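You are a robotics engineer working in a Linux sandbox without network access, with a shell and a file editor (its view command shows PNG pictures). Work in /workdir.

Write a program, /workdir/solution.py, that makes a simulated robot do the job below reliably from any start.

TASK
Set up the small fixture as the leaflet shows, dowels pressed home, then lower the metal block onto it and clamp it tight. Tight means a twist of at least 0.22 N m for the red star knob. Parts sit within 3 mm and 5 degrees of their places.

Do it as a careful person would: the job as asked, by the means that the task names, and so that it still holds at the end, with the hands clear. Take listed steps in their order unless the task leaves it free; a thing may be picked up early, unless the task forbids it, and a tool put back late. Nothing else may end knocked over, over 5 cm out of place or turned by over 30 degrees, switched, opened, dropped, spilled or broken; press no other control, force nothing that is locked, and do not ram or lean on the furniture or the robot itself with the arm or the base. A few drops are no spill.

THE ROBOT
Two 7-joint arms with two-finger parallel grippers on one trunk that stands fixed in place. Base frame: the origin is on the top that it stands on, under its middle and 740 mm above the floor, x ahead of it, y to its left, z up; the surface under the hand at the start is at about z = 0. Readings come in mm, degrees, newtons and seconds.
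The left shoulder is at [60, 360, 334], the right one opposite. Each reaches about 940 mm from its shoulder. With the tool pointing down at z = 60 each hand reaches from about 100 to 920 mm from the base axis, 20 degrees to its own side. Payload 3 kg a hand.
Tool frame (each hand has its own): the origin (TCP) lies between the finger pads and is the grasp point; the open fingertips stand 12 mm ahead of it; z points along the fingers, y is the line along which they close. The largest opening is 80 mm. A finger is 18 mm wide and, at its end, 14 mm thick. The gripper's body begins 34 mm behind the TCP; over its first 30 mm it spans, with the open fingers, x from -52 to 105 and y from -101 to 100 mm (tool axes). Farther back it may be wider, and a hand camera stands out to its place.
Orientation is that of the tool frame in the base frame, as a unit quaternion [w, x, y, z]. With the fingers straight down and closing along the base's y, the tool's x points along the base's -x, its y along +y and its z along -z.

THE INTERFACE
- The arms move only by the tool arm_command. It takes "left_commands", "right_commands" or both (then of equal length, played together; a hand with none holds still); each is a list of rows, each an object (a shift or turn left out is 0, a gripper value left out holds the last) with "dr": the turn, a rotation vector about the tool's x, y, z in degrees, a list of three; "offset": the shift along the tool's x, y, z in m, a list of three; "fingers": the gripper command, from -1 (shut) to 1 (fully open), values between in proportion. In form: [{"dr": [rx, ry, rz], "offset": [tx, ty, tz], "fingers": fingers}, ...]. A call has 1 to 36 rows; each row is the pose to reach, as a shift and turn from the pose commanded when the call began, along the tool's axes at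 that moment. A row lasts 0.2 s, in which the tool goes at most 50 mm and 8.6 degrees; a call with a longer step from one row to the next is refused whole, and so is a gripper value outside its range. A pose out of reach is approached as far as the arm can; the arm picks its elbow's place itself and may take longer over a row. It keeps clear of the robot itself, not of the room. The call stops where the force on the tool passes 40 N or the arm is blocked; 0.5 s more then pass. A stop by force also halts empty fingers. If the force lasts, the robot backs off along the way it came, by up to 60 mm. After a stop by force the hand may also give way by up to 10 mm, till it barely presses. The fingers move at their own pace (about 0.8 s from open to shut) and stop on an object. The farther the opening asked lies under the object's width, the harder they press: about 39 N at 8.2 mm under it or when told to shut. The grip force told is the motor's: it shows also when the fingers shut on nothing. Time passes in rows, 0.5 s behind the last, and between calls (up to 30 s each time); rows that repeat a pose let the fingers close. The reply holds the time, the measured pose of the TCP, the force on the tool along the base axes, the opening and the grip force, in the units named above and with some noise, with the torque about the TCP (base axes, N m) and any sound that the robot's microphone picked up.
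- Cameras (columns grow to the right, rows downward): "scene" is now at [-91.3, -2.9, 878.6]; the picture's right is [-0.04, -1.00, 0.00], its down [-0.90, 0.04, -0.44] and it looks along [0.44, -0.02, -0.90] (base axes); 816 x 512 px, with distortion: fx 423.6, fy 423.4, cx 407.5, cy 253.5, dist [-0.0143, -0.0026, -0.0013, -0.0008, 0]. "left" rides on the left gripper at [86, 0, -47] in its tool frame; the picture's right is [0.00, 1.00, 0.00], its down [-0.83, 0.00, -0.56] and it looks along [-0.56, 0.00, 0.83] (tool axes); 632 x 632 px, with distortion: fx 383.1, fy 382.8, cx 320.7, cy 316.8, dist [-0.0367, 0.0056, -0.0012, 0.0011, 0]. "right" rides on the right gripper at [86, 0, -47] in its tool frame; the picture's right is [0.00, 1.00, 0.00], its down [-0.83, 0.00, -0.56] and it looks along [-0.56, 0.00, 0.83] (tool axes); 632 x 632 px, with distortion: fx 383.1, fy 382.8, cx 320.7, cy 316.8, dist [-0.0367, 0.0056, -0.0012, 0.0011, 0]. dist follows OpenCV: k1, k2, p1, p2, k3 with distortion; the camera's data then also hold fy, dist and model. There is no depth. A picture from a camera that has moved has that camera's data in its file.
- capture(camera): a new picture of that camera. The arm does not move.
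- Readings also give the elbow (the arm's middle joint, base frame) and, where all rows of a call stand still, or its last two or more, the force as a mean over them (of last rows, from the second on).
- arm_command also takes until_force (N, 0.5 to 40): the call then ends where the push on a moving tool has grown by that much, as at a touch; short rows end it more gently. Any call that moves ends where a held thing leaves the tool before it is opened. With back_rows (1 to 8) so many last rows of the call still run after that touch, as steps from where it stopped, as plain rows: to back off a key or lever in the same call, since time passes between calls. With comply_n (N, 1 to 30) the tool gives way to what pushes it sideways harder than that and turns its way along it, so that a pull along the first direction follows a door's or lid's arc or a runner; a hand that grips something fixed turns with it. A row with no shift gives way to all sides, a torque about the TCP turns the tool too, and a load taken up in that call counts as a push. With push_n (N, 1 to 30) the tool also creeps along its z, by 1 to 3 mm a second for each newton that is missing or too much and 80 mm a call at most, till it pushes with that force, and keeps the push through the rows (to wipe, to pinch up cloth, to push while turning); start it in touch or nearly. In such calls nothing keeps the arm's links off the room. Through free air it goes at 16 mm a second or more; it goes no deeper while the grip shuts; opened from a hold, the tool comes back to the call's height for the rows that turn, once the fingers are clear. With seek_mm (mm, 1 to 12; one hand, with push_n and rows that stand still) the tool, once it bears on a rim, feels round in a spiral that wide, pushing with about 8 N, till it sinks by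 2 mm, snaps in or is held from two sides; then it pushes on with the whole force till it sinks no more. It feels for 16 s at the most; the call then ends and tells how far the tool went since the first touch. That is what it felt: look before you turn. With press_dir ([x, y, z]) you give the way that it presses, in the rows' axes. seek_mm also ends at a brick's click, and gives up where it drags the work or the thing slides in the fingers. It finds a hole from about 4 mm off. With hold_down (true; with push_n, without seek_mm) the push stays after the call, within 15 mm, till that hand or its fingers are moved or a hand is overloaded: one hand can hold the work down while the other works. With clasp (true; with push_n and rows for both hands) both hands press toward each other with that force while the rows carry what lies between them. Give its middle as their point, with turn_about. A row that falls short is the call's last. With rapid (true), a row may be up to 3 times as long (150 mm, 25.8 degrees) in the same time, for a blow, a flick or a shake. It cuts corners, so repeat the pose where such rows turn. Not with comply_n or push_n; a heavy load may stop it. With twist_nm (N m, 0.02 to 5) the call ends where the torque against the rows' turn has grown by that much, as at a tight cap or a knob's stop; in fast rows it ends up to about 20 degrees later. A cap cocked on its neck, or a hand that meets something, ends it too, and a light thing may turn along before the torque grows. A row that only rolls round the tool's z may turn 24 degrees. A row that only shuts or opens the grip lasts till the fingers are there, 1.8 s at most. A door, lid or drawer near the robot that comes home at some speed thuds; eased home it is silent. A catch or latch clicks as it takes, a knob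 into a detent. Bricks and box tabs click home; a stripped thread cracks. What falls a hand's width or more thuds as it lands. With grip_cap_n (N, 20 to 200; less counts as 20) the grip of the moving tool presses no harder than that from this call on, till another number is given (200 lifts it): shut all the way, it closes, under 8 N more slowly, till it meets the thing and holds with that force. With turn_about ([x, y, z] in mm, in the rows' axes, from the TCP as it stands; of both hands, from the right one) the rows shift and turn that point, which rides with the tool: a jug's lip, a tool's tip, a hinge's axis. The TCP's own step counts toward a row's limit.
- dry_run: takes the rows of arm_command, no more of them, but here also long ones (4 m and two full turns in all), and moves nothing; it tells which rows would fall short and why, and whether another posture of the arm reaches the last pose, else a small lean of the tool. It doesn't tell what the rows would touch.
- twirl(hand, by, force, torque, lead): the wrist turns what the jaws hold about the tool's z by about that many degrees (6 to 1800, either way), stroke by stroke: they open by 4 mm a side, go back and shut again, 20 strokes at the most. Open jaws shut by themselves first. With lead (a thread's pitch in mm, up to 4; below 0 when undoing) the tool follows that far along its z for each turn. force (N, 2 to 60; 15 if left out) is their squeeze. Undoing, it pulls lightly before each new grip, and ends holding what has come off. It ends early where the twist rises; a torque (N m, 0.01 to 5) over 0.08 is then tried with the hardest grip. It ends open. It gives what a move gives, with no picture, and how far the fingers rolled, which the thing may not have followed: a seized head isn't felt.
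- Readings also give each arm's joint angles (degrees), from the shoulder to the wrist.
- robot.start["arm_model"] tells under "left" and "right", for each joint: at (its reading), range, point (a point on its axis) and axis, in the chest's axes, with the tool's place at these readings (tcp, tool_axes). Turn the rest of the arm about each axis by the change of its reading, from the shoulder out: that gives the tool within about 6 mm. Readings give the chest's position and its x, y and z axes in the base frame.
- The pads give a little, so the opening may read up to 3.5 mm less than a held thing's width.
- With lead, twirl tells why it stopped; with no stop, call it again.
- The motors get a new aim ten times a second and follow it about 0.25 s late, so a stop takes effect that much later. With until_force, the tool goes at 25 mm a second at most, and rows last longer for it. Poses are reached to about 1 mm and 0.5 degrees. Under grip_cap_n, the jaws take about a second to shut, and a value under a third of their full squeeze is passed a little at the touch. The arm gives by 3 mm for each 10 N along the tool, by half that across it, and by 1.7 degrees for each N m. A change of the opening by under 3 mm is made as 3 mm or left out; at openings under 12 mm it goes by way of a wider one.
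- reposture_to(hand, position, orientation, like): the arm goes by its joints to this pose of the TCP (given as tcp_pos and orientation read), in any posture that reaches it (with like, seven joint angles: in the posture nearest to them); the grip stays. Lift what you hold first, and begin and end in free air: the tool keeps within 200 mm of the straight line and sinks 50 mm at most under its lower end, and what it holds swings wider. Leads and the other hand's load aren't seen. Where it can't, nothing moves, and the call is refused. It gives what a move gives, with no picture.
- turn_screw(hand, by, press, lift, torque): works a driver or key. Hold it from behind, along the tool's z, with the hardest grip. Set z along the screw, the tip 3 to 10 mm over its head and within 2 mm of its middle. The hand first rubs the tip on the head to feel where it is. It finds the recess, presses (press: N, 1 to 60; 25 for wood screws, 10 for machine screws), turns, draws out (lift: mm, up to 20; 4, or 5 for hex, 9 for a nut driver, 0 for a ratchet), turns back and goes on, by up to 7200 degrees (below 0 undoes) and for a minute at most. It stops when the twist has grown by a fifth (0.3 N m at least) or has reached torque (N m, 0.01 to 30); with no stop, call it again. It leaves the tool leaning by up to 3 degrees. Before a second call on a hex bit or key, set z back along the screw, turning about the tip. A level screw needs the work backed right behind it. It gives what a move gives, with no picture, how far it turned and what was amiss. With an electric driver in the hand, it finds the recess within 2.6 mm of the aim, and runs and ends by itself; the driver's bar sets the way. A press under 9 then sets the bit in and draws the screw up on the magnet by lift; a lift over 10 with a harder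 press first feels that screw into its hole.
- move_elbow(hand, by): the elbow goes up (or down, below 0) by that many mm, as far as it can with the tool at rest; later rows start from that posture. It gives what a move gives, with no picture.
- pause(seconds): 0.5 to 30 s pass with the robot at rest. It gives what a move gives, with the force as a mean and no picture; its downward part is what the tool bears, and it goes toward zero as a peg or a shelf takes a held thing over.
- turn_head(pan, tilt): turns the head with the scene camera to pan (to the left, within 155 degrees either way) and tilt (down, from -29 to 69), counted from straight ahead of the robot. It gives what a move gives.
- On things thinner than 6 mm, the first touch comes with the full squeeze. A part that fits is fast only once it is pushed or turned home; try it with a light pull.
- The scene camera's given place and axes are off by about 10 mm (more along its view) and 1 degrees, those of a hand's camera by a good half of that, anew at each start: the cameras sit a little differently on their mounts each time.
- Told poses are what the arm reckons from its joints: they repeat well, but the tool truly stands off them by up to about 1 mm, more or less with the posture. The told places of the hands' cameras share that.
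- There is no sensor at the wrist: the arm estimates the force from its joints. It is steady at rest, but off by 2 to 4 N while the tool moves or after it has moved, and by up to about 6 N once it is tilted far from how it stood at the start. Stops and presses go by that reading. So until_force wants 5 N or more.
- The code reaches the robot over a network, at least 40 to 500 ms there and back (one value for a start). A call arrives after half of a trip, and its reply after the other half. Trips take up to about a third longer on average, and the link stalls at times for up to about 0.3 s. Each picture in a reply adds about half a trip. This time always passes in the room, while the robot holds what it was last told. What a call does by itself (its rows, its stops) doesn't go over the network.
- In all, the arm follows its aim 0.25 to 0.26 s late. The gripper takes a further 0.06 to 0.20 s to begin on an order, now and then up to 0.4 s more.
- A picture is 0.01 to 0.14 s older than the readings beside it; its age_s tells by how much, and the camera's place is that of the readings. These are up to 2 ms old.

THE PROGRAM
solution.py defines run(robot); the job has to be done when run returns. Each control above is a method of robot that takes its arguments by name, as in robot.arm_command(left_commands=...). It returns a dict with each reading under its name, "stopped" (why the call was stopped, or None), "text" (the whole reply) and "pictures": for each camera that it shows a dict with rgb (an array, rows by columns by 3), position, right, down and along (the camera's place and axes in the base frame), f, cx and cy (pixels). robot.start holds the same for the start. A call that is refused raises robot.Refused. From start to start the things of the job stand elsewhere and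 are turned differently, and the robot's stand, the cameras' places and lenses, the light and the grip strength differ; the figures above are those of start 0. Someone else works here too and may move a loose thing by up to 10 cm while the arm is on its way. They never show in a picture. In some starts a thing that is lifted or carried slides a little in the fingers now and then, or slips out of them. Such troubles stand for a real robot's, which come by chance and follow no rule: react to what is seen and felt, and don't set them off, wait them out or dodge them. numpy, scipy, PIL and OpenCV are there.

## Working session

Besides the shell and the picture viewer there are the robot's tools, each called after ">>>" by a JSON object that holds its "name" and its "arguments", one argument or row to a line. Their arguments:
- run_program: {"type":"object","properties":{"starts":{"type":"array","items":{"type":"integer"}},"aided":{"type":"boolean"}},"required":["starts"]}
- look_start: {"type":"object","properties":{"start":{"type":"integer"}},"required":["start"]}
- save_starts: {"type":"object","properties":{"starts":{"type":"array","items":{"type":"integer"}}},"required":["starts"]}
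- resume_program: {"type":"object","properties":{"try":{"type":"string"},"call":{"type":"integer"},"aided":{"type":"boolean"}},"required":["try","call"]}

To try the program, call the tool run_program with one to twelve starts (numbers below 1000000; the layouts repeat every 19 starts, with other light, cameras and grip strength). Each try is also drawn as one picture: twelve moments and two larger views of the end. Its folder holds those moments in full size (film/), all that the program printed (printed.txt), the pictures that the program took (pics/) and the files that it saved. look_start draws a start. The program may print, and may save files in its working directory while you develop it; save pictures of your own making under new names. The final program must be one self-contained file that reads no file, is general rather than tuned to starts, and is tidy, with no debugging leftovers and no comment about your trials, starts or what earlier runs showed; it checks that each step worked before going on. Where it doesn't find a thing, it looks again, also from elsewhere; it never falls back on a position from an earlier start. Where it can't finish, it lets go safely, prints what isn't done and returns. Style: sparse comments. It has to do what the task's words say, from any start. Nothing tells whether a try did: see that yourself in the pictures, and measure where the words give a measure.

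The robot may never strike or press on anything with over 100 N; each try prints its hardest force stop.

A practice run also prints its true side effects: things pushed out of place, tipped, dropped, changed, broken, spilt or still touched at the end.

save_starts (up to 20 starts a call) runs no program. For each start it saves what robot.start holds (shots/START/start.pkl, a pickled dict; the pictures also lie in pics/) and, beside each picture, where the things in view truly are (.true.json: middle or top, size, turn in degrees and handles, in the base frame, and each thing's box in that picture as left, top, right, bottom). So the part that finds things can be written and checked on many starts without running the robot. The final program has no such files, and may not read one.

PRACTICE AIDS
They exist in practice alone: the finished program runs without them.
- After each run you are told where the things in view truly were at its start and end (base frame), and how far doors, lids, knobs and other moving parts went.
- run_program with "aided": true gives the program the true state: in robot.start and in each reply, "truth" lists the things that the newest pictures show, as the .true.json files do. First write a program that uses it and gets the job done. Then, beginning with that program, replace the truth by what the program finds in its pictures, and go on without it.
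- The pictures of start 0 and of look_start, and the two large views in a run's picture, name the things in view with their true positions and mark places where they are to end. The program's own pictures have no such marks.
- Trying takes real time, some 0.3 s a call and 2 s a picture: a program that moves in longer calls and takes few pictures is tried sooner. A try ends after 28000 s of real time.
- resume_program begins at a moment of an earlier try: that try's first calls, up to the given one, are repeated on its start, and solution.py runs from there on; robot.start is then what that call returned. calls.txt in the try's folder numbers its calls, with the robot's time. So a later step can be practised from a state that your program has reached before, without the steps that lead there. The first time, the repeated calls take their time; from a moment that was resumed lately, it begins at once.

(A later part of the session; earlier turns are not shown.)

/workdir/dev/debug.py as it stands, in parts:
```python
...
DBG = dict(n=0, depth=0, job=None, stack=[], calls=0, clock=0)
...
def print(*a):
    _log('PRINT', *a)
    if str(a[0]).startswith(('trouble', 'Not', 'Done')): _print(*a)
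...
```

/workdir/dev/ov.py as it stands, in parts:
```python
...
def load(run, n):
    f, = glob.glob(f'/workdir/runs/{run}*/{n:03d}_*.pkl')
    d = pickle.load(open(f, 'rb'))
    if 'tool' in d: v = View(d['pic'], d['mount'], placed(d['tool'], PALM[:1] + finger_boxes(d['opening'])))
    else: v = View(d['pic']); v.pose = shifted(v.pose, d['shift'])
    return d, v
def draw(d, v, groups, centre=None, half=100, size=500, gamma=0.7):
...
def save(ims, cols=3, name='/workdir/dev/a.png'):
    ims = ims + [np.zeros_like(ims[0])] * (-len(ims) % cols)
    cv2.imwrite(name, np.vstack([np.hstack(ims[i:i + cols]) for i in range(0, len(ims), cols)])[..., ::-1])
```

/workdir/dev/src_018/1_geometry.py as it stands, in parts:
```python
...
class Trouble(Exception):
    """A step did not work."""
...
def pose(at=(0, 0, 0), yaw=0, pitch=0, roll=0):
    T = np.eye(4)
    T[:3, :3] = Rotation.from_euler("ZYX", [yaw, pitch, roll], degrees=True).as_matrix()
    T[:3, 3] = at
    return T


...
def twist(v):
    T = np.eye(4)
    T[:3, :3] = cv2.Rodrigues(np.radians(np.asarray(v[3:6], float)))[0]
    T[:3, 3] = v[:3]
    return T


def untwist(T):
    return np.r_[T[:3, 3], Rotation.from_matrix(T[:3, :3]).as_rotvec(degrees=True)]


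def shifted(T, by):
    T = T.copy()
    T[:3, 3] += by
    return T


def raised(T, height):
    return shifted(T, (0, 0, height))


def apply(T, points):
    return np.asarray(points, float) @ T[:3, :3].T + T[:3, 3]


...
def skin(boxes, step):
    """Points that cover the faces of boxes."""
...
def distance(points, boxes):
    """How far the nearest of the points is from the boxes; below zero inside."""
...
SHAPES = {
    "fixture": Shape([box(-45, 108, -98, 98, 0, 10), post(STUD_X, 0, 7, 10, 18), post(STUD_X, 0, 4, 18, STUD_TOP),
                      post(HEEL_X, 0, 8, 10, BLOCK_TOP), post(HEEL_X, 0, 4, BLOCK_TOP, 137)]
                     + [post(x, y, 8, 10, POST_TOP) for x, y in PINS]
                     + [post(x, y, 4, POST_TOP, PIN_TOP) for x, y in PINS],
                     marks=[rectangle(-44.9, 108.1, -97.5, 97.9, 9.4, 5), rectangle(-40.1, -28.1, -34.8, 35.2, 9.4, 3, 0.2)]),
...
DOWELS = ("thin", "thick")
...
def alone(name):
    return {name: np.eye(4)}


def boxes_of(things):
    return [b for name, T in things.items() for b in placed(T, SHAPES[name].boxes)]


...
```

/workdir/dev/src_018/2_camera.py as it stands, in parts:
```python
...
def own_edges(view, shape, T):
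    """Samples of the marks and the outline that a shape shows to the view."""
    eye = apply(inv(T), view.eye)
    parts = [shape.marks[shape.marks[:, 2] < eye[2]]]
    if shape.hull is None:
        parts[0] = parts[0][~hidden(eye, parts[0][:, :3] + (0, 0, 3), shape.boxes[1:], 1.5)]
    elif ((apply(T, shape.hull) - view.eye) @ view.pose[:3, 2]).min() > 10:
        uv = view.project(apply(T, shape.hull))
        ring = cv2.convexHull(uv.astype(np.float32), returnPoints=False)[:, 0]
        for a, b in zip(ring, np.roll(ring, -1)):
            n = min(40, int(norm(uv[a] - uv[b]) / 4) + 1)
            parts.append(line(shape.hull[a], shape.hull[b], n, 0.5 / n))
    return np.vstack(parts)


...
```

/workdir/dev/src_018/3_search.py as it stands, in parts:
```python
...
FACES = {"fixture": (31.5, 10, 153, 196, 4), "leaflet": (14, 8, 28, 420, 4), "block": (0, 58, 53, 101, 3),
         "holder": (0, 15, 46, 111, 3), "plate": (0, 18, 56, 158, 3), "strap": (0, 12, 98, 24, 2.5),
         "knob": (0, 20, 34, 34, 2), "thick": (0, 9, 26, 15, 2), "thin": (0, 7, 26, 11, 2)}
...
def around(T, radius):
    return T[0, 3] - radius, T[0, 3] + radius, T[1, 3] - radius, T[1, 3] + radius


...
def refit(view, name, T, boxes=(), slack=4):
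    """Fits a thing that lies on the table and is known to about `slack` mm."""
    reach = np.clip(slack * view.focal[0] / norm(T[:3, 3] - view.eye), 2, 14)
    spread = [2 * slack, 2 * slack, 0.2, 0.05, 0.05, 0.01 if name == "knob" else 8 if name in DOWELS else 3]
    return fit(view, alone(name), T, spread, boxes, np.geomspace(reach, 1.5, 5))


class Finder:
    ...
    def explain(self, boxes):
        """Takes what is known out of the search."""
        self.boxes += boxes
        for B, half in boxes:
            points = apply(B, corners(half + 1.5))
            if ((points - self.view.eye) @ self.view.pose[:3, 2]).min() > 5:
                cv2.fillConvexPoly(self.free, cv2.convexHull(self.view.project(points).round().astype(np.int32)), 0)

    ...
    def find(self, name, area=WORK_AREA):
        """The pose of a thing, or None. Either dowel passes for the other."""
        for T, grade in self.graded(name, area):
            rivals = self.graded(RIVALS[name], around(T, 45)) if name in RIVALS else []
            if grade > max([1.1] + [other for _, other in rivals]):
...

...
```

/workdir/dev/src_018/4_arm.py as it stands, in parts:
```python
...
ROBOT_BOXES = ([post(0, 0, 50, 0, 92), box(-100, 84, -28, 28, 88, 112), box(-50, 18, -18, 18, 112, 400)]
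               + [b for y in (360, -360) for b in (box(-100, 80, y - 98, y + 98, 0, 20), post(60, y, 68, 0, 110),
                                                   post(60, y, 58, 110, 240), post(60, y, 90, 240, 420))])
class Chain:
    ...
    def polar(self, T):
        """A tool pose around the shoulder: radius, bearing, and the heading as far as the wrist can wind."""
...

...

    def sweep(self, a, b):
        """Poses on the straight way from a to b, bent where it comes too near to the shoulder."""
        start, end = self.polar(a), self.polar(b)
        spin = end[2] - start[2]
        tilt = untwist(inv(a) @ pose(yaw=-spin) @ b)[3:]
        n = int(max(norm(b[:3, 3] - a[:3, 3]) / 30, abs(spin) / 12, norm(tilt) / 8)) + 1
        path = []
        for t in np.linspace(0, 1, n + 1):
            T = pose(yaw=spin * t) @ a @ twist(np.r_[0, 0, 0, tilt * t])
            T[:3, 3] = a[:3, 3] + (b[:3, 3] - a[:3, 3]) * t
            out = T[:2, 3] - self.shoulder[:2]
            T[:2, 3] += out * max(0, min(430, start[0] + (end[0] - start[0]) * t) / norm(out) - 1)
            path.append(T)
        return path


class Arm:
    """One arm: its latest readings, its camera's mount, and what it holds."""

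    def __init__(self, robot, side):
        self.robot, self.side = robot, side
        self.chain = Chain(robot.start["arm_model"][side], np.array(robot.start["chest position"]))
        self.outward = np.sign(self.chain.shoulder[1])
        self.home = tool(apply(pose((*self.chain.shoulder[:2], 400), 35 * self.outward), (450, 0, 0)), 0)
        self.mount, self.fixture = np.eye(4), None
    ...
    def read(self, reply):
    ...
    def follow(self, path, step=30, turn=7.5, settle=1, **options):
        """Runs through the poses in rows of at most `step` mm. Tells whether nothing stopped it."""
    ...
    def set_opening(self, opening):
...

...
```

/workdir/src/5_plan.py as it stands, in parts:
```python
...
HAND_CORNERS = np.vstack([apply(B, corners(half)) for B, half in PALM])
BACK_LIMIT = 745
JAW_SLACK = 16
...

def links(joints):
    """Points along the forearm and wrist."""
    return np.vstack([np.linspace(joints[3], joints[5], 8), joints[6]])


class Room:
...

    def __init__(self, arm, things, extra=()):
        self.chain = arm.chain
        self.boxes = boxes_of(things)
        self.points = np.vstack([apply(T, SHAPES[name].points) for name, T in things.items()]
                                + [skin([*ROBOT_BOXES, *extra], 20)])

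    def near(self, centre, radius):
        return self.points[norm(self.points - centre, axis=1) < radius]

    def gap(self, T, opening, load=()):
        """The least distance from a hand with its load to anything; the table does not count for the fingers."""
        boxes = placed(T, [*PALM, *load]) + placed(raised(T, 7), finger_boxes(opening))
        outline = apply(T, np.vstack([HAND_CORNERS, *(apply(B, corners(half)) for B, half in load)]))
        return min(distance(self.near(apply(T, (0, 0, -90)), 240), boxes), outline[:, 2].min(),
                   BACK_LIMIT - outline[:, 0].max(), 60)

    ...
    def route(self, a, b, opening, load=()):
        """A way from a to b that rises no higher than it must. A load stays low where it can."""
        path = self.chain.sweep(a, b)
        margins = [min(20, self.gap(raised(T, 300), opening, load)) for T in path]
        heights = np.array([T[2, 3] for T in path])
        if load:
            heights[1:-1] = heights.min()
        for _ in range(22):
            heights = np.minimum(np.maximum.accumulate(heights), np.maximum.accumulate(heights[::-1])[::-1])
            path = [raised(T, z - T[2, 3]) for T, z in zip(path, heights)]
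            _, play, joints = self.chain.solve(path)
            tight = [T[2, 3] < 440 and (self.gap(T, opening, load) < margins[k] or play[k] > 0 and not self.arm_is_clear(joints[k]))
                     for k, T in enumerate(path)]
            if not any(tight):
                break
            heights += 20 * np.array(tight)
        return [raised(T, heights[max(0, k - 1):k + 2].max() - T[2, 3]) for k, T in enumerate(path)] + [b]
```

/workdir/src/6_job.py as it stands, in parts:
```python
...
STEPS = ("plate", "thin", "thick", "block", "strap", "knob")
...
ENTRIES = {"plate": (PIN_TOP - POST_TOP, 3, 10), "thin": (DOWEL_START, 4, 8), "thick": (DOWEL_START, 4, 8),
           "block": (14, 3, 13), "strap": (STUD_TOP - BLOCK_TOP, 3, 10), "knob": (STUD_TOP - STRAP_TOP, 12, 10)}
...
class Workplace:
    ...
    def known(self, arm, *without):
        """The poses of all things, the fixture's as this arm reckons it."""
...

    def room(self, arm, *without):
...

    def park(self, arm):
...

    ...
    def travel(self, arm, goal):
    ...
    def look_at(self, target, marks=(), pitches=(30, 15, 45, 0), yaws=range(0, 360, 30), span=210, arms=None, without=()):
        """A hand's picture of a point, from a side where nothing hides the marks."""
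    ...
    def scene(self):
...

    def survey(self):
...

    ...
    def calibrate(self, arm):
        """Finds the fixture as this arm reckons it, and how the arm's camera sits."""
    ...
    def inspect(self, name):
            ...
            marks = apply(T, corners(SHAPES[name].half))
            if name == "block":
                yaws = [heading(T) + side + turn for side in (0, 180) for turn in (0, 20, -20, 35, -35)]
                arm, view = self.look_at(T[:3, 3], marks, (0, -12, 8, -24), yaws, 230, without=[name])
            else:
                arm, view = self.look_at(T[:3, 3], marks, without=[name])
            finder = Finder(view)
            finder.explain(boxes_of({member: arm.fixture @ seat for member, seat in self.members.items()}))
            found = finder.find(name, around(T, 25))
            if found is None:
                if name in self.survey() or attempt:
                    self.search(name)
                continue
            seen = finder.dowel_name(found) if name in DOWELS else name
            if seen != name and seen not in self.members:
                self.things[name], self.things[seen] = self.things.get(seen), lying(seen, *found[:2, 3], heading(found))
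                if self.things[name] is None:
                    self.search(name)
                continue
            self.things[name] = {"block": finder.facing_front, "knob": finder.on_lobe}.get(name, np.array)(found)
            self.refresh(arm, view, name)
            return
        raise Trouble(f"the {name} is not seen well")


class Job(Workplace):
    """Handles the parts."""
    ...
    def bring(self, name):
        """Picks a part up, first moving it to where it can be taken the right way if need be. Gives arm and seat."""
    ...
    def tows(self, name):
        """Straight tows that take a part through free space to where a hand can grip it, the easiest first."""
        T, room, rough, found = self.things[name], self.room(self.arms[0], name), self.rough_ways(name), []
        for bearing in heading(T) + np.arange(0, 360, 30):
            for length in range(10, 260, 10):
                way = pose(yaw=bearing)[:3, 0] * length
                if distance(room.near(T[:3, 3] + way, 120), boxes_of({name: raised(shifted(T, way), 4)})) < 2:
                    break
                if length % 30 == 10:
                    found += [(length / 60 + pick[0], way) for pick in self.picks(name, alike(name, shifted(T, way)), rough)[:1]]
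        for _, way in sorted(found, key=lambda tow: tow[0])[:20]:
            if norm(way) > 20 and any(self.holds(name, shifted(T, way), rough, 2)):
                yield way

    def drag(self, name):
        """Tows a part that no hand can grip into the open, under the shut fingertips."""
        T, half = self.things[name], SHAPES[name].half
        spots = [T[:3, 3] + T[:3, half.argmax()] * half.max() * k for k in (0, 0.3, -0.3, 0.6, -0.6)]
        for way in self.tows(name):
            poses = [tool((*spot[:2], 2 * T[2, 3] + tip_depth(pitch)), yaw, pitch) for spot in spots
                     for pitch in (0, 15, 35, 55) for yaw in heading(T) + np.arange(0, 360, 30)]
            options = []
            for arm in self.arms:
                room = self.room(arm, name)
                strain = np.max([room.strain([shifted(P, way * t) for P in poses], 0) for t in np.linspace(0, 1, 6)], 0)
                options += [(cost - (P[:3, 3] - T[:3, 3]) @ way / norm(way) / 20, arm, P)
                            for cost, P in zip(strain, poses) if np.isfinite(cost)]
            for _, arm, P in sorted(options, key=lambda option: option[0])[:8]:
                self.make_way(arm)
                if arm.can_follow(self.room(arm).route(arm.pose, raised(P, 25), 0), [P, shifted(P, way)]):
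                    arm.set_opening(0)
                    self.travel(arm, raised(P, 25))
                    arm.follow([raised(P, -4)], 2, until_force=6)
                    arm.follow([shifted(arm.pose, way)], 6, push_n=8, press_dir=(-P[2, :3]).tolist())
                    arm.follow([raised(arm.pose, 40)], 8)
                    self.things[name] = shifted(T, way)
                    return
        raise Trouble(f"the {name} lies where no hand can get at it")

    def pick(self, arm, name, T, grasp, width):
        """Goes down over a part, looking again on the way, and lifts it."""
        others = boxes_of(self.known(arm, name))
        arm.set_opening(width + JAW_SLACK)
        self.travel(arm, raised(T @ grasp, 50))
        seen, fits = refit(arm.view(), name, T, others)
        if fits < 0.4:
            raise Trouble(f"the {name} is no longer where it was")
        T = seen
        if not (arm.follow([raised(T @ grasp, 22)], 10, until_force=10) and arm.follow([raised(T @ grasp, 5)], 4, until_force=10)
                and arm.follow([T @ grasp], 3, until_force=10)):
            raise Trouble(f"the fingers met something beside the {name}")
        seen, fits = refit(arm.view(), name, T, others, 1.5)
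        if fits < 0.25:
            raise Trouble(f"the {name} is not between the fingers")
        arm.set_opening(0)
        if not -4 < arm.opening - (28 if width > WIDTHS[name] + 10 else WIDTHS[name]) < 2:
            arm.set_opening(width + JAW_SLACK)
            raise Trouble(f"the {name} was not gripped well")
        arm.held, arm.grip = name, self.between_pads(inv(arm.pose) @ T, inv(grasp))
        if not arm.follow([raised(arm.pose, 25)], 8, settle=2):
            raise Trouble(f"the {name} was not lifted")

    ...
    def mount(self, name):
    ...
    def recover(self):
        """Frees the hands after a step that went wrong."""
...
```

View /workdir/runs/020_start7/film.png

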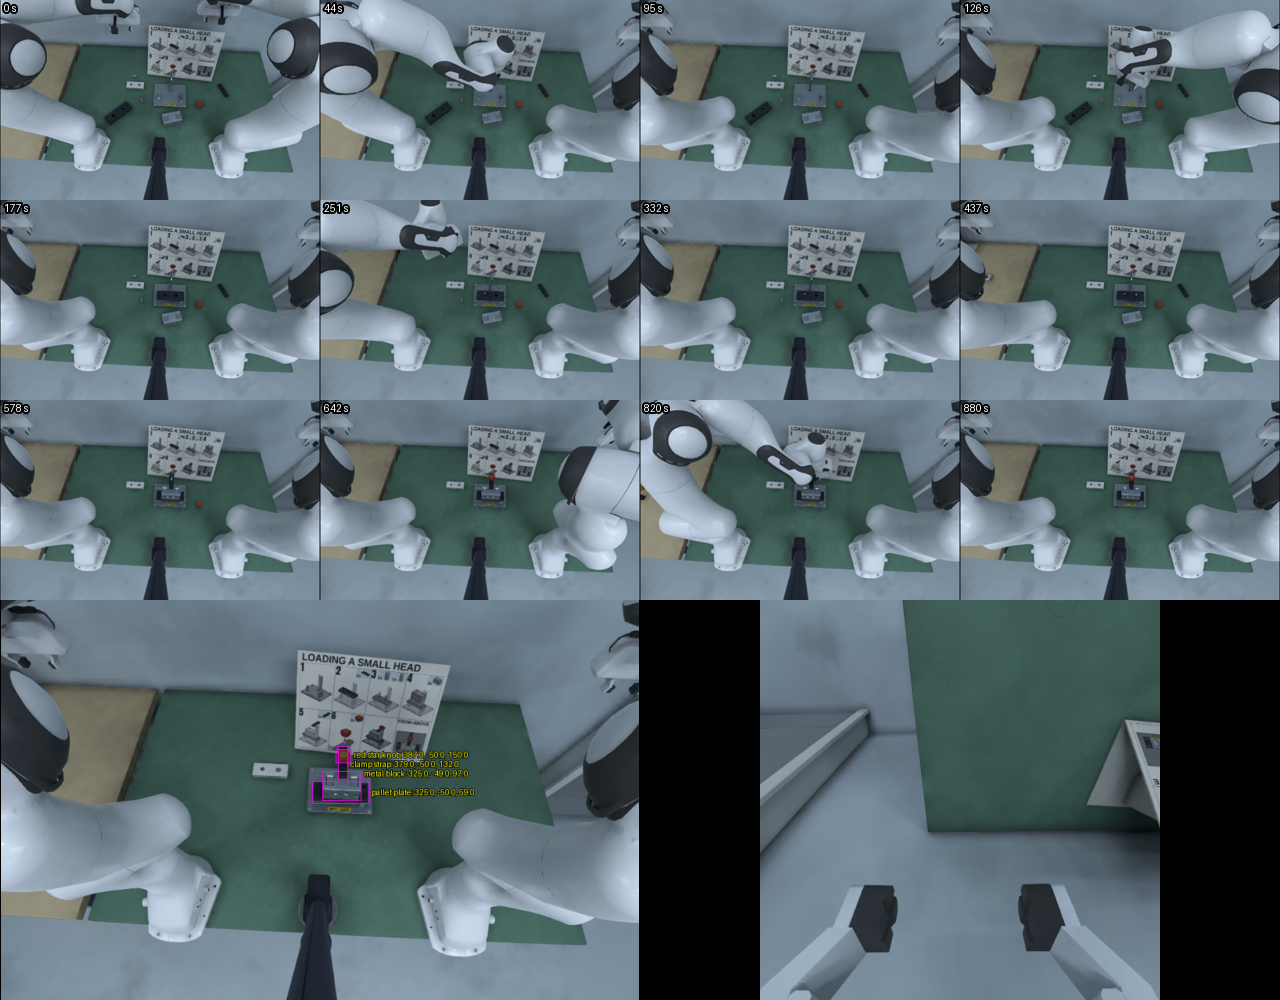

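```bash
cd /workdir && sed -n '333,606p' runs/020_start3/log.txt | sed -E 's/(row [0-9]+), [0-9, ]*, ([0-9]+) \(/\1-\2 (/; s/; short by.*//; s/hand would fall short//; s/ +/ /g' | grep -vE "survey|scene|= \[" | sed -E 's/row [0-9-]+ \(//' | uniq -c | cut -c1-140 | head -150
```

```text
      1  > mount strap
      1  > bring strap
      1  > inspect strap
      1  #289 t582 arm_co r [ 428. -618.6 400.6] f [ 0. -0.1 1.2] o 66.1 
      1  #292 t584 arm_co r [ 428. -618.5 400.6] f [0.1 0.1 1.3] o 79.9 
      1  #294 t591 arm_co r [ 286.1 -310.7 117.7] f [0.6 0.8 0.5] o 79.9 
      1  pic 042 right #295 ([231.0, -277.0, 6.0], 8.0, 0)
      1  <[ 229.8 -276.9 6. ] y98.1>
      1  #297 t597 arm_co r [ 428.7 -618.5 399.6] f [-0.2 -0.5 0.1] o 79.9 
      1  > shift strap list
      1  dry_run: right : row 16: joint 4 at its end (1 is at the shoulder)
      2  dry_run: right : row 17: joint 4 at its end (1 is at the shoulder)
      1  dry_run: left : row 33: the arm would meet the other arm
      1  = False
      1  > drag strap
      3  dry_run: right : row 15: the arm would meet the robot's body
      1  #307 t649 arm_co r [ 428.8 -618.4 399.5] f [-0.2 0.9 0. ] o 0.0 
      1  #309 t656 arm_co r [ 236.1 -305.6 51.2] f [-0.2 0.1 1.1] o 0.0 
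      1  #310 t660 arm_co r [ 235. -305.9 27.3] f [0.5 0.9 1. ] o 0.0 {'until_force': 6} stopped in right hand): TOUCH
      1  #311 t662 arm_co r [ 271.3 -321. 27.4] f [-1. 2.6 7. ] o 0.0 {'push_n': 8, 'press_dir': [-0.5735764363510462, -0.0, 0.8191520442889
      1  #312 t664 arm_co r [ 270.9 -320.8 65.4] f [-1.9 0.7 1. ] o 0.0 
      1  > inspect strap
      1  #314 t671 arm_co r [ 428.8 -619.4 400. ] f [-0.9 0.9 0.1] o 0.0 
      1  #315 t673 repost r [ 428.7 -618. 400.1] f [ 0.5 -0.3 0.2] o 0.0 
      1  #318 t676 arm_co r [ 428.6 -618. 400.1] f [ 1.2 -0.1 0.4] o 79.9 
      1  #320 t682 arm_co r [ 324.5 -324.2 119.1] f [-0.6 1. -0.6] o 79.9 
      1  pic 044 right #321 ([254.0, -290.0, 6.0], 15.0, 0)
      1  <[ 252.6 -290.4 6. ] y105.2>
      1  #323 t689 arm_co r [ 428.2 -619.3 399.6] f [-0.6 0.9 0.6] o 79.9 
      1  dry_run: left : row 34: the arm would meet the robot's body
      2  dry_run: right : row 19, 20 (row 19: the arm would meet the robot's body
      1  dry_run: left : row 35, 36 (row 35: the arm would meet the other arm
      1  dry_run: left : row 34: the arm would meet the robot's body
      1  dry_run: right : row 19, 20 (row 19: joint 2, 4 at its end (1 is at the shoulder)
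      1  dry_run: left : row 33: the arm would meet the other arm
      1  dry_run: right : row 19, 20 (row 19: the arm would meet the robot's body
      1  dry_run: left : row 34: the arm would meet the other arm
      1  dry_run: left : row 33: the arm would meet the other arm
      1  dry_run: right : row 14: the arm would meet the robot's body
      1  dry_run: left : row 34: the arm would meet the robot's body
      1  dry_run: right : row 19, 20 (row 19: joint 2, 4 at its end (1 is at the shoulder)
      1  dry_run: right : row 16: the arm would meet the robot's body
      1  dry_run: left : row 34: the arm would meet the robot's body
      1  dry_run: left : row 33: the arm would meet the other arm
      1  dry_run: right : row 15: the arm would meet the robot's body
      1  dry_run: left : row 34: the arm would meet the other arm
      1  dry_run: left : row 32: the arm would meet the other arm
      1  dry_run: right : row 14: the arm would meet the robot's body
      1  dry_run: right : row 17: joint 4 at its end (1 is at the shoulder)
      1  dry_run: left : row 33: the arm would meet the other arm
      1  dry_run: right : row 15: the arm would meet the robot's body
      1  dry_run: right : row 17: joint 4 at its end (1 is at the shoulder)
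      1  > shift strap list
      4  dry_run: right : row 19, 20 (row 19: the arm would meet the robot's body
      1  dry_run: right : row 14: the arm would meet the robot's body
      2  dry_run: left : row 34: the arm would meet the robot's body
      2  dry_run: right : row 16: the arm would meet the robot's body
      1  dry_run: left : row 35, 36 (row 35: the arm would meet the other arm
      1  dry_run: right : row 14: the arm would meet the robot's body
      1  dry_run: right : row 17: joint 4 at its end (1 is at the shoulder)
      1  dry_run: right : row 19, 20 (row 19: joint 2, 4 at its end (1 is at the shoulder)
      1  dry_run: left : row 35, 36 (row 35: the arm would meet the other arm
      1  dry_run: left : row 34: the arm would meet the robot's body
      1  dry_run: right : row 14: the arm would meet the robot's body
      1  dry_run: right : row 13: the arm would meet the robot's body
      2  dry_run: left : row 33: the arm would meet the other arm
      1  dry_run: left : row 34: the arm would meet the other arm
      2  dry_run: left : row 34: the arm would meet the robot's body
      1  dry_run: left : row 34: the arm would meet the other arm
      1  dry_run: left : row 33: the arm would meet the other arm
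      1  = False
      1  > drag strap
      2  dry_run: right : row 15: the arm would meet the robot's body
      1  #376 t773 arm_co r [ 428. -619.3 399.5] f [ 0.3 0.7 -0.4] o 0.0 
      1  #378 t779 arm_co r [ 259.8 -320.3 49.9] f [0.3 0.5 1.1] o 0.0 
      1  #379 t783 arm_co r [ 260.3 -318.7 26.3] f [ 0.3 -0.1 0.7] o 0.0 {'until_force': 6} stopped in right hand): TOUCH
      1  #380 t785 arm_co r [ 289.1 -347.3 22.2] f [-1.1 1.2 -0.5] o 0.0 {'push_n': 8, 'press_dir': [-0.8191520442889915, -5.551115123125783
      1  #381 t787 arm_co r [ 288.5 -347.1 62.5] f [ 0.1 0.8 -0.1] o 0.0 
      1  > inspect strap
      1  #383 t792 arm_co r [ 428.4 -618.3 400.1] f [ 0.5 0.7 -0.9] o 0.0 
      1  #386 t796 arm_co r [ 428.2 -618.4 400. ] f [ 0. 0.5 -0.5] o 79.7 
      1  #388 t801 arm_co r [ 338. -351.5 118.9] f [-0.5 0.2 0.1] o 79.7 
      1  pic 046 right #389 ([254.0, -290.0, 6.0], 15.0, 0)
      1  #391 t806 arm_co r [ 427.5 -618.5 400.7] f [ 0.9 1.3 -0.2] o 79.7 
      1  #395 t812 arm_co r [ 340.2 -351.1 118.4] f [-0.2 1.7 -0.9] o 79.7 
      1  pic 048 right #396 ([254.0, -290.0, 6.0], 15.0, 0)
      1  #398 t818 arm_co r [ 428.2 -619.7 398.7] f [-0.3 0.2 0.8] o 79.7 
      1  > search strap
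      1  #402 t824 arm_co r [ 353. -329.6 294.4] f [1. 0. 1.9] o 79.7 
      1  pic 050 right #403 ([254.0, -290.0, 6.0], 15.0, 0)
      1  #406 t829 arm_co r [ 310.3 -323.1 118.5] f [ 0.5 -1.1 -0.3] o 79.7 
      1  pic 051 right #407 ([254.0, -290.0, 6.0], 15.0, 0)
      1  <[ 252.8 -290.1 6. ] y105.3>
      1  #409 t835 arm_co r [ 426.8 -620. 398.6] f [-0.6 -0.5 0.2] o 79.7 
      1  dry_run: left : row 34: the arm would meet the robot's body
      2  dry_run: right : row 19, 20 (row 19: the arm would meet the robot's body
      1  dry_run: left : row 35, 36 (row 35: the arm would meet the other arm
      1  dry_run: left : row 34: the arm would meet the robot's body
      1  dry_run: right : row 19, 20 (row 19: joint 2, 4 at its end (1 is at the shoulder)
      1  dry_run: left : row 33: the arm would meet the other arm
      1  dry_run: right : row 19, 20 (row 19: the arm would meet the robot's body
      1  dry_run: left : row 34: the arm would meet the other arm
      1  dry_run: left : row 33: the arm would meet the other arm
      1  dry_run: right : row 14: the arm would meet the robot's body
      1  dry_run: left : row 34: the arm would meet the robot's body
      1  dry_run: right : row 16: the arm would meet the robot's body
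      1  dry_run: left : row 34: the arm would meet the robot's body
      1  dry_run: left : row 33: the arm would meet the other arm
      1  dry_run: right : row 19, 20 (row 19: joint 2, 4 at its end (1 is at the shoulder)
      1  dry_run: right : row 15: the arm would meet the robot's body
      1  dry_run: left : row 34: the arm would meet the other arm
      1  dry_run: left : row 32: the arm would meet the other arm
      1  dry_run: right : row 15: the arm would meet the robot's body
      1  dry_run: right : row 17: joint 4 at its end (1 is at the shoulder)
      1  dry_run: left : row 33: the arm would meet the other arm
      1  dry_run: right : row 15: the arm would meet the robot's body
      1  dry_run: right : row 17: the arm would meet the robot's body
      1  > shift strap list
      4  dry_run: right : row 19, 20 (row 19: the arm would meet the robot's body
      1  dry_run: right : row 14: the arm would meet the robot's body
      2  dry_run: left : row 34: the arm would meet the robot's body
      2  dry_run: right : row 16: the arm would meet the robot's body
      1  dry_run: left : row 35, 36 (row 35: the arm would meet the other arm
      1  dry_run: right : row 14: the arm would meet the robot's body
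      1  dry_run: right : row 17: joint 4 at its end (1 is at the shoulder)
      1  dry_run: right : row 19, 20 (row 19: joint 2, 4 at its end (1 is at the shoulder)
      1  dry_run: left : row 35, 36 (row 35: the arm would meet the other arm
      1  dry_run: left : row 34: the arm would meet the robot's body
      2  dry_run: right : row 14: the arm would meet the robot's body
      2  dry_run: left : row 33: the arm would meet the other arm
      2  dry_run: left : row 34: the arm would meet the robot's body
      2  dry_run: left : row 34: the arm would meet the other arm
      1  dry_run: left : row 33: the arm would meet the other arm
      1  = False
      1  > drag strap
      2  dry_run: right : row 15: the arm would meet the robot's body
      1  #462 t918 arm_co r [ 426.7 -619.9 398.5] f [-0.7 -0.5 0.1] o 0.0 
      1  #464 t924 arm_co r [ 261.3 -317.5 51.9] f [ 0.5 0.3 -0.5] o 0.0 
      1  #465 t928 arm_co r [ 260.7 -318.5 26.5] f [-0.2 -0.6 0.5] o 0.0 {'until_force': 6} stopped in right hand): TOUCH
      1  #466 t930 arm_co r [ 289.3 -347. 22.3] f [-0.4 0.1 -0.2] o 0.0 {'push_n': 8, 'press_dir': [-0.8191520442889916, 5.551115123125783e-
      1  #467 t932 arm_co r [ 289.6 -347. 62.4] f [-0.8 1.4 0.2] o 0.0 
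      1  > inspect strap
      1  #469 t938 arm_co r [ 431.5 -617. 399.4] f [0. 0. 1.1] o 0.0 
      1  #472 t941 arm_co r [ 431.5 -616.9 399.3] f [ 0. -0.1 1. ] o 79.9 
      1  #474 t946 arm_co r [ 338. -351.2 118.5] f [ 0. 0.3 -0.1] o 79.9 
      1  pic 053 right #475 ([254.0, -290.0, 6.0], 15.0, 0)
      1  <[ 254.7 -297.4 6. ] y-74.4>
      1  dry_run: right : row 10: joint 4 at its end (1 is at the shoulder)
      1  dry_run: right : row 9: joint 4 at its end (1 is at the shoulder)
      1  dry_run: right : row 6: joint 4 at its end (1 is at the shoulder)
```

```bash
cd /workdir && sed -n '196,232p' runs/020_start3/log.txt | cut -c1-170; sed -n '338,352p' runs/020_start7/log.txt | cut -c1-420; grep -h "fit " runs/020_*/log.txt | grep -v fixture | awk '{print $2, $(NF-4), $(NF-5), $(NF-6)}' | grep -oE "^[a-z]+|0\.[0-9]{2}|1\.00" | paste -sd' ' | sed -E 's/ ([a-z]+)/\n\1/g' | sort | awk '{a[$1]=a[$1]" "$2} END{for(k in a) print k, a[k]}'
```

```text
   #176 t355 arm_co l [424.4 618.  399.2] f [ 0.6  0.1 -0.3] o 79.7  
   #177 t356 arm_co l [428.4 618.  400. ] f [-0.9  0.3 -0.6] o 79.7  
   dry_run: right hand would fall short: row 29, 30, 31, 32, 33 (row 29: joint 2, 4 at its end (1 is at the shoulder); short by 10.0 mm and 6.0 degrees; another posture o
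   dry_run: right hand would fall short: row 29 (row 29: joint 4, 6 at its end (1 is at the shoulder); short by 18.0 mm and 13.0 degrees; another posture of the arm reach
   > pick right thick <[315.3  24.7   8. ] y112.2>
    #184 t362 arm_co r [ 428.2 -617.5  399.5] f [ 0.4 -0.1 -0.1] o 31.5  
    #186 t370 arm_co r [337.2 -32.  120.3] f [0.9 0.1 1.7] o 31.5  
    #187 t372 arm_co r [311.6  34.   66.3] f [ 0.7 -1.   0.4] o 31.5  
    pic 028 right #188 ([315.0, 24.0, 8.0], 113.0, 90)
    fit thick [-1.1  0.2 -0. ] [-5.2 -0.   0. ] q 0.36 at [314.3  24.9   7.9]
 PRINT trouble: the thick is no longer where it was
 > recover
  #189 t375 arm_co r [311.1  33.7 116.4] f [ 0.8 -1.1  0.9] o 31.5  
 > mount thick
  > bring thick
   > inspect thick
    > survey
     #191 t384 arm_co r [ 444.6 -554.7  376.3] f [ 0.   1.4 -0.8] o 31.5  
     #192 t385 arm_co r [ 429.4 -618.9  400.4] f [-0.4  0.4  1. ] o 31.5  
     pic 029 scene #193 ([315.0, 24.0, 8.0], 113.0, 90)
     = ['knob']
    #196 t396 arm_co l [349.4  26.4 144.5] f [-0.9 -0.5  1. ] o 79.7  
    #197 t397 arm_co l [351.   25.3 133.1] f [-0.8 -0.2  1.9] o 79.7  
    pic 030 left #198 ([315.0, 24.0, 8.0], 113.0, 90)
    <[315.6  24.9   8. ] y113.4>
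   #200 t407 arm_co l [426.1 617.8 398.9] f [-0.8  0.1 -0.3] o 79.7  
   #201 t408 arm_co l [428.2 618.5 399.4] f [-1.6  0.1 -0.3] o 79.7  
   dry_run: right hand would fall short: row 32, 33 (row 32: the arm would meet the robot's body; short by 117.0 mm and 0.0 degrees; another posture of the arm reaches th
   dry_run: right hand would fall short: row 29, 33 (row 29: joint 4, 6 at its end (1 is at the shoulder); short by 18.0 mm and 13.0 degrees; another posture of the arm r
   > pick right thick <[315.6  24.9   8. ] y113.4>
    #209 t421 arm_co r [337.7 -30.5 118.9] f [1.9 0.3 0.7] o 31.5  
    #210 t423 arm_co r [312.1  32.9  66.7] f [1.5 0.7 0.9] o 31.5  
    pic 031 right #211 ([315.0, 24.0, 8.0], 113.0, 90)
    fit thick [-1.3  0.9 -0. ] [-1. -0. -0.] q 0.54 at [314.3  25.7   8. ]
    #212 t425 arm_co r [310.3  33.8  37.8] f [0.1 0.7 1.2] o 31.5 {'until_force': 10} 
    #213 t427 arm_co r [311.2  34.7  21.9] f [-0.1 -1.1  1.8] o 31.5 {'until_force': 10} 
    #214 t428 arm_co r [310.2  34.   16.3] f [0.6 0.7 1.2] o 31.5 {'until_force': 10} 
   > watch right
    pic 044 right #272 ([387.0, -49.0, 194.0], 127.0, 0)
    PRINT watch 0.96
    fit fixture+plate+thin+thick+block+strap [-0.1  0.1  0.4] [-0.2 -0.3  0. ] q 0.90 at [323.  -50.1   0.6]
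    = <[323.  -50.1   0.6] y-0.5>
    grip [-0.9 -0.1  3. ] [  -0.5   -0.1 -100. ]
   #273 t622 arm_co r [385.3 -49.8 185.8] f [ 0.  -0.6 -1.4] o 38.4 {'until_force': 12} 
   #274 t623 arm_co r [385.4 -51.  180. ] f [-0.1 -0.9 -1.5] o 38.4 {'until_force': 12} 
   #275 t625 arm_co r [385.3 -49.7 176.5] f [ 1.1 -0.9 -0.9] o 38.4 {'until_force': 12} 
   #276 t628 arm_co r [385.4 -50.2 161.7] f [ 0.7 -0.7  0.5] o 38.4 {'until_force': 10} stopped in row 11 (right hand): the force on the tool passed its limit at 40 N (the readings are from after the stop); the commanded pose is now the measured one
   PRINT short 8.5
   = <[ 62.   0. 158.] y180.0>
  > let_go right
   #277 t630 arm_co r [385.3 -50.2 161.7] f [ 0.5 -0.5  0.2] o 48.4  
   #278 t632 arm_co r [385.7 -50.  207. ] f [ 1.1 -0.2 -2.3] o 48.4  
block  0.86 0.87 0.88 0.90 0.90 0.90 0.90 0.93 0.95 0.95 0.95 0.96 0.96 0.97
plate  0.66 0.75 0.81 0.84 0.85 0.85 0.86 0.88 0.89 0.90 0.91 0.93 0.96 0.98
strap  0.70 0.75 0.79 0.80 0.81 0.82 0.82 0.87 0.95 0.96 0.96 0.96
knob  0.81 0.81 0.83 0.85 0.88 0.88 0.88 0.88 0.90 0.90 0.92 0.92 0.96 1.00
thin  0.28 0.42 0.50 0.53 0.54 0.57 0.62 0.64 0.65 0.66 0.68 0.71 0.72 0.73 0.73 0.80
thick  0.27 0.36 0.46 0.47 0.54 0.54 0.55 0.63 0.64 0.65 0.65 0.68 0.69 0.69 0.81
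```

```bash
cd /workdir/dev && cat > t20.py <<'E'
from ov import *
import os,re
ims=[]
for run in sorted(glob.glob('/workdir/runs/020_*')):
    run=os.path.basename(run)
    for f in sorted(glob.glob(f'/workdir/runs/{run}/*_pick.pkl')):
        n=int(os.path.basename(f)[:3]); d,v=load(run,n)
        name=min((k for k in d['things'] if k not in d['members']),key=lambda k:norm(d['things'][k][:2,3]-d['tool'][:2,3]))
        if name in DOWELS:
            T,q=refit(v,name,d['things'][name])
            if q<0.56:
                im=draw(d,v,[(alone(name),T,(255,0,0))],T[:3,3],26*383/norm(T[:3,3]-v.eye),300)
                cv2.putText(im,f'{run[9:]} {n} {name} {q:.2f}',(5,20),0,0.6,(255,255,0)); ims.append(im)
save(ims,4)
E
python3 t20.py
```

```text
(no output)
```

View /workdir/dev/a.png

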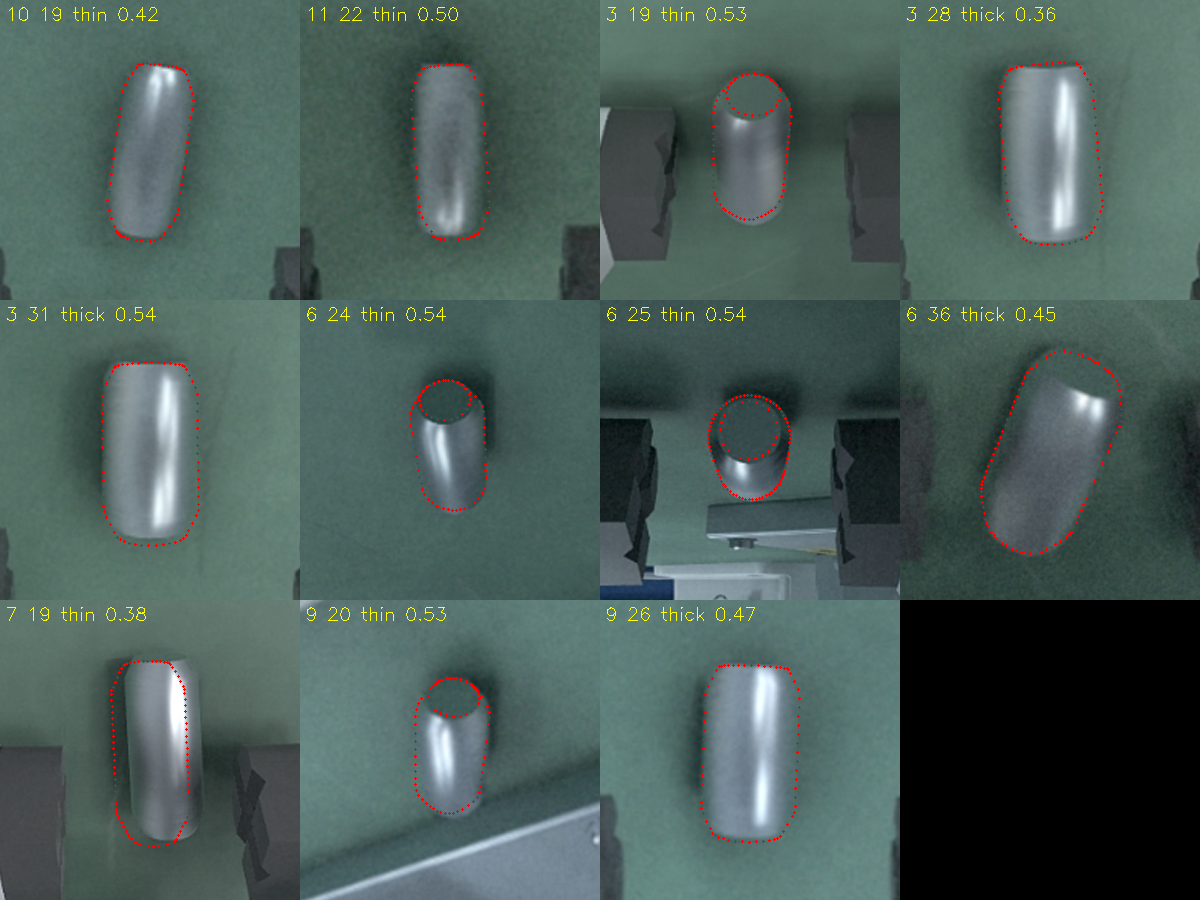

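```bash
cd /workdir && grep -h -B1 "no longer where\|not between the fingers" runs/01[3-8]*/log.txt | grep fit | cut -c1-100; python3 - <<'E'
p='src/4_arm.py'; s=open(p).read()
a=s.index('    def sweep(self'); b=s.index('class Arm:')
s=s[:a]+'''    def sweep(self, a, b):
        """Poses on the straight way from a to b, bent where it comes too near to the robot's own posts."""
        start, end = self.polar(a), self.polar(b)
        spin, length = end[2] - start[2], norm(b[:3, 3] - a[:3, 3])
        tilt = untwist(inv(a) @ pose(yaw=-spin) @ b)[3:]
        own, path = self.shoulder[:2], []
        for t in np.linspace(0, 1, int(max(length / 30, abs(spin) / 12, norm(tilt) / 8)) + 2):
            T = pose(yaw=spin * t) @ a @ twist(np.r_[0, 0, 0, tilt * t])
            T[:3, 3] = a[:3, 3] + (b[:3, 3] - a[:3, 3]) * t
            bends = [(own, min(430, start[0] + (end[0] - start[0]) * t))]
            bends += [(centre, min(radius, norm(a[:2, 3] - centre) + 2 * length * t, norm(b[:2, 3] - centre) + 2 * length * (1 - t)))
                      for centre, radius in ((own, 330), (own * (1, -1), 330), (np.zeros(2), 230))]
            for centre, radius in bends:
                T[:2, 3] += (T[:2, 3] - centre) * max(0, radius / norm(T[:2, 3] - centre) - 1)
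            path.append(T)
        return path


'''+s[b:]
open(p,'w').write(s)

p='src/5_plan.py'; s=open(p).read()
s=s.replace('''        self.points = np.vstack([apply(T, SHAPES[name].points) for name, T in things.items()]
                                + [skin([*ROBOT_BOXES, *extra], 20)])

    def near(self, centre, radius):
        return self.points[norm(self.points - centre, axis=1) < radius]

    def gap(self, T, opening, load=()):
''','''        self.goods = np.vstack([apply(T, SHAPES[name].points) for name, T in things.items()] + [skin(extra, 20)])
        self.points = np.vstack([self.goods, ROBOT_POINTS])

    def gap(self, T, opening, load=(), trust=0):
''').replace('''        return min(distance(self.near(apply(T, (0, 0, -90)), 240), boxes), outline[:, 2].min(),
                   BACK_LIMIT - outline[:, 0].max(), 60)''','''        goods, robot = (distance(near(points, apply(T, (0, 0, -90)), 240), boxes) for points in (self.goods, ROBOT_POINTS))
        return min(goods, robot + trust, outline[:, 2].min(), BACK_LIMIT - outline[:, 0].max(), 60)''')
s=s.replace('def __init__(self, arm, things, extra=()):','def __init__(self, arm, things, extra):')
s=s.replace('''def links(joints):''','''def near(points, centre, radius):
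    return points[norm(points - centre, axis=1) < radius]


def links(joints):''')
s=s.replace('BACK_LIMIT = 745','ROBOT_POINTS = skin(ROBOT_BOXES, 20)\nBACK_LIMIT = 745')
s=s.replace('self.gap(raised(T, 300), opening, load))','self.gap(raised(T, 300), opening, load, 16))').replace('(self.gap(T, opening, load) < margins[k]','(self.gap(T, opening, load, 16) < margins[k]')
open(p,'w').write(s)

p='src/6_job.py'; s=open(p).read()
s=s.replace('room.near(T[:3, 3] + way, 120)','near(room.points, T[:3, 3] + way, 120)')
s=s.replace('''                    arm.follow([shifted(arm.pose, way)], 6, push_n=8,''','''                    arm.follow([arm.pose] * 6 + [shifted(arm.pose, way)], 4, push_n=8,''')
s=s.replace('''            found = finder.find(name, around(T, 25))
            if found is None:
''','''            found = finder.find(name, around(T, 25))
            if found is None:
                finder.explain(boxes_of(self.known(arm, name, *self.members)))
                found = finder.find(name, around(T, 130))
                if found is not None:
                    self.things[name] = found
                    continue
            if found is None:
''')
s=s.replace('''        if fits < 0.4:
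            raise Trouble(f"the {name} is no longer''','''        if fits < 0.25:
            raise Trouble(f"the {name} is no longer''').replace('''        if fits < 0.25:
            raise Trouble(f"the {name} is not between''','''        if fits < 0.15:
            raise Trouble(f"the {name} is not between''')
open(p,'w').write(s)
p='src/2_camera.py'; s=open(p).read()
s=s.replace("for a, b in zip(ring, np.roll(ring, -1)):","for a, b in zip(ring, np.roll(ring, -1)) if len(ring) > 2 else ():")
open(p,'w').write(s)
E
cat > dev/exp5.py <<'E'
# drop experiment: mounts the first k parts, then drops the others around their seats
def _work5(self):
    rng = np.random.default_rng(int(abs(self.robot.start['left_tcp_pos'][0]) * 10))
    self.survey()
    for arm in self.arms: self.calibrate(arm)
    k = int(round(abs(self.robot.start['right_tcp_pos'][0]) * 10)) % 4
    k = (0, 1, 3, 4)[k]
    print('Done stage', k)
    for name in STEPS[:k]:
        for attempt in range(3):
            try: self.mount(name); break
            except Trouble as t: print('trouble', t); self.recover()
    for name in [n for n in ('thin', 'knob', 'thick', 'strap', 'plate', 'block') if n not in self.members]:
        DBG['part'] = name
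        try:
            arm, seat = self.bring(name)
            a, r = rng.uniform(90, 270), rng.uniform(20, 110)
            goal = shifted(raised(arm.fixture @ seat, ENTRIES[name][0] + 25) @ inv(arm.grip), pose(yaw=a)[:3, 0] * r)
            while self.room(arm).gap(goal, arm.opening, arm.load()) < 15: goal = raised(goal, 10)
            self.travel(arm, goal)
        except Trouble as t:
            print('trouble', t)
            if not any(a.held for a in self.arms): self.recover(); continue
        arm.set_opening(arm.opening + 12); arm.held = None
        arm.follow([raised(arm.pose, 60)], 10)
        DBG['stack'].append('drop-' + name)
        for a in self.arms: self.park(a)
        self.scene()
        F = self.things['fixture']
        for yaw, pitch in ((0, 10), (70, 0), (-70, 0), (180, 30)):
            try: self.look_at(apply(F, (10, 0, 30)), (), (pitch, pitch + 15), [yaw, yaw + 15, yaw - 15], 290, without=['fixture'])
            except Trouble as t: print('trouble', t)
        DBG['stack'].pop()
        del self.things[name]
        FACES.pop(name)
Job.work = _work5
E
dev/mk.sh dev/debug.py dev/exp5.py
```

```text
    fit strap [ 1.3 -0.3 -0. ] [0.  0.  2.3] q 0.06 at [ 393.4 -306.7    6. ]
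    fit thick [ 1.3  2.1 -0. ] [ 1.6 -0.  -0. ] q 0.39 at [356. 169.   8.]
    fit plate [1.3 0.6 0. ] [0.  0.  0.5] q 0.04 at [191.3 181.5   9.1]
    fit block [ 1.1  1.3 -0.2] [ 0.   0.  -0.5] q 0.36 at [189.1 -25.6  28.5]
    fit thin [0.5 1.6 0. ] [-4.8  0.  -0. ] q 0.21 at [261.  160.3   6. ]
    fit knob [-0.  -1.6  0. ] [ 0. -0.  0.] q 0.15 at [ 375.4 -205.3   11.5]
```

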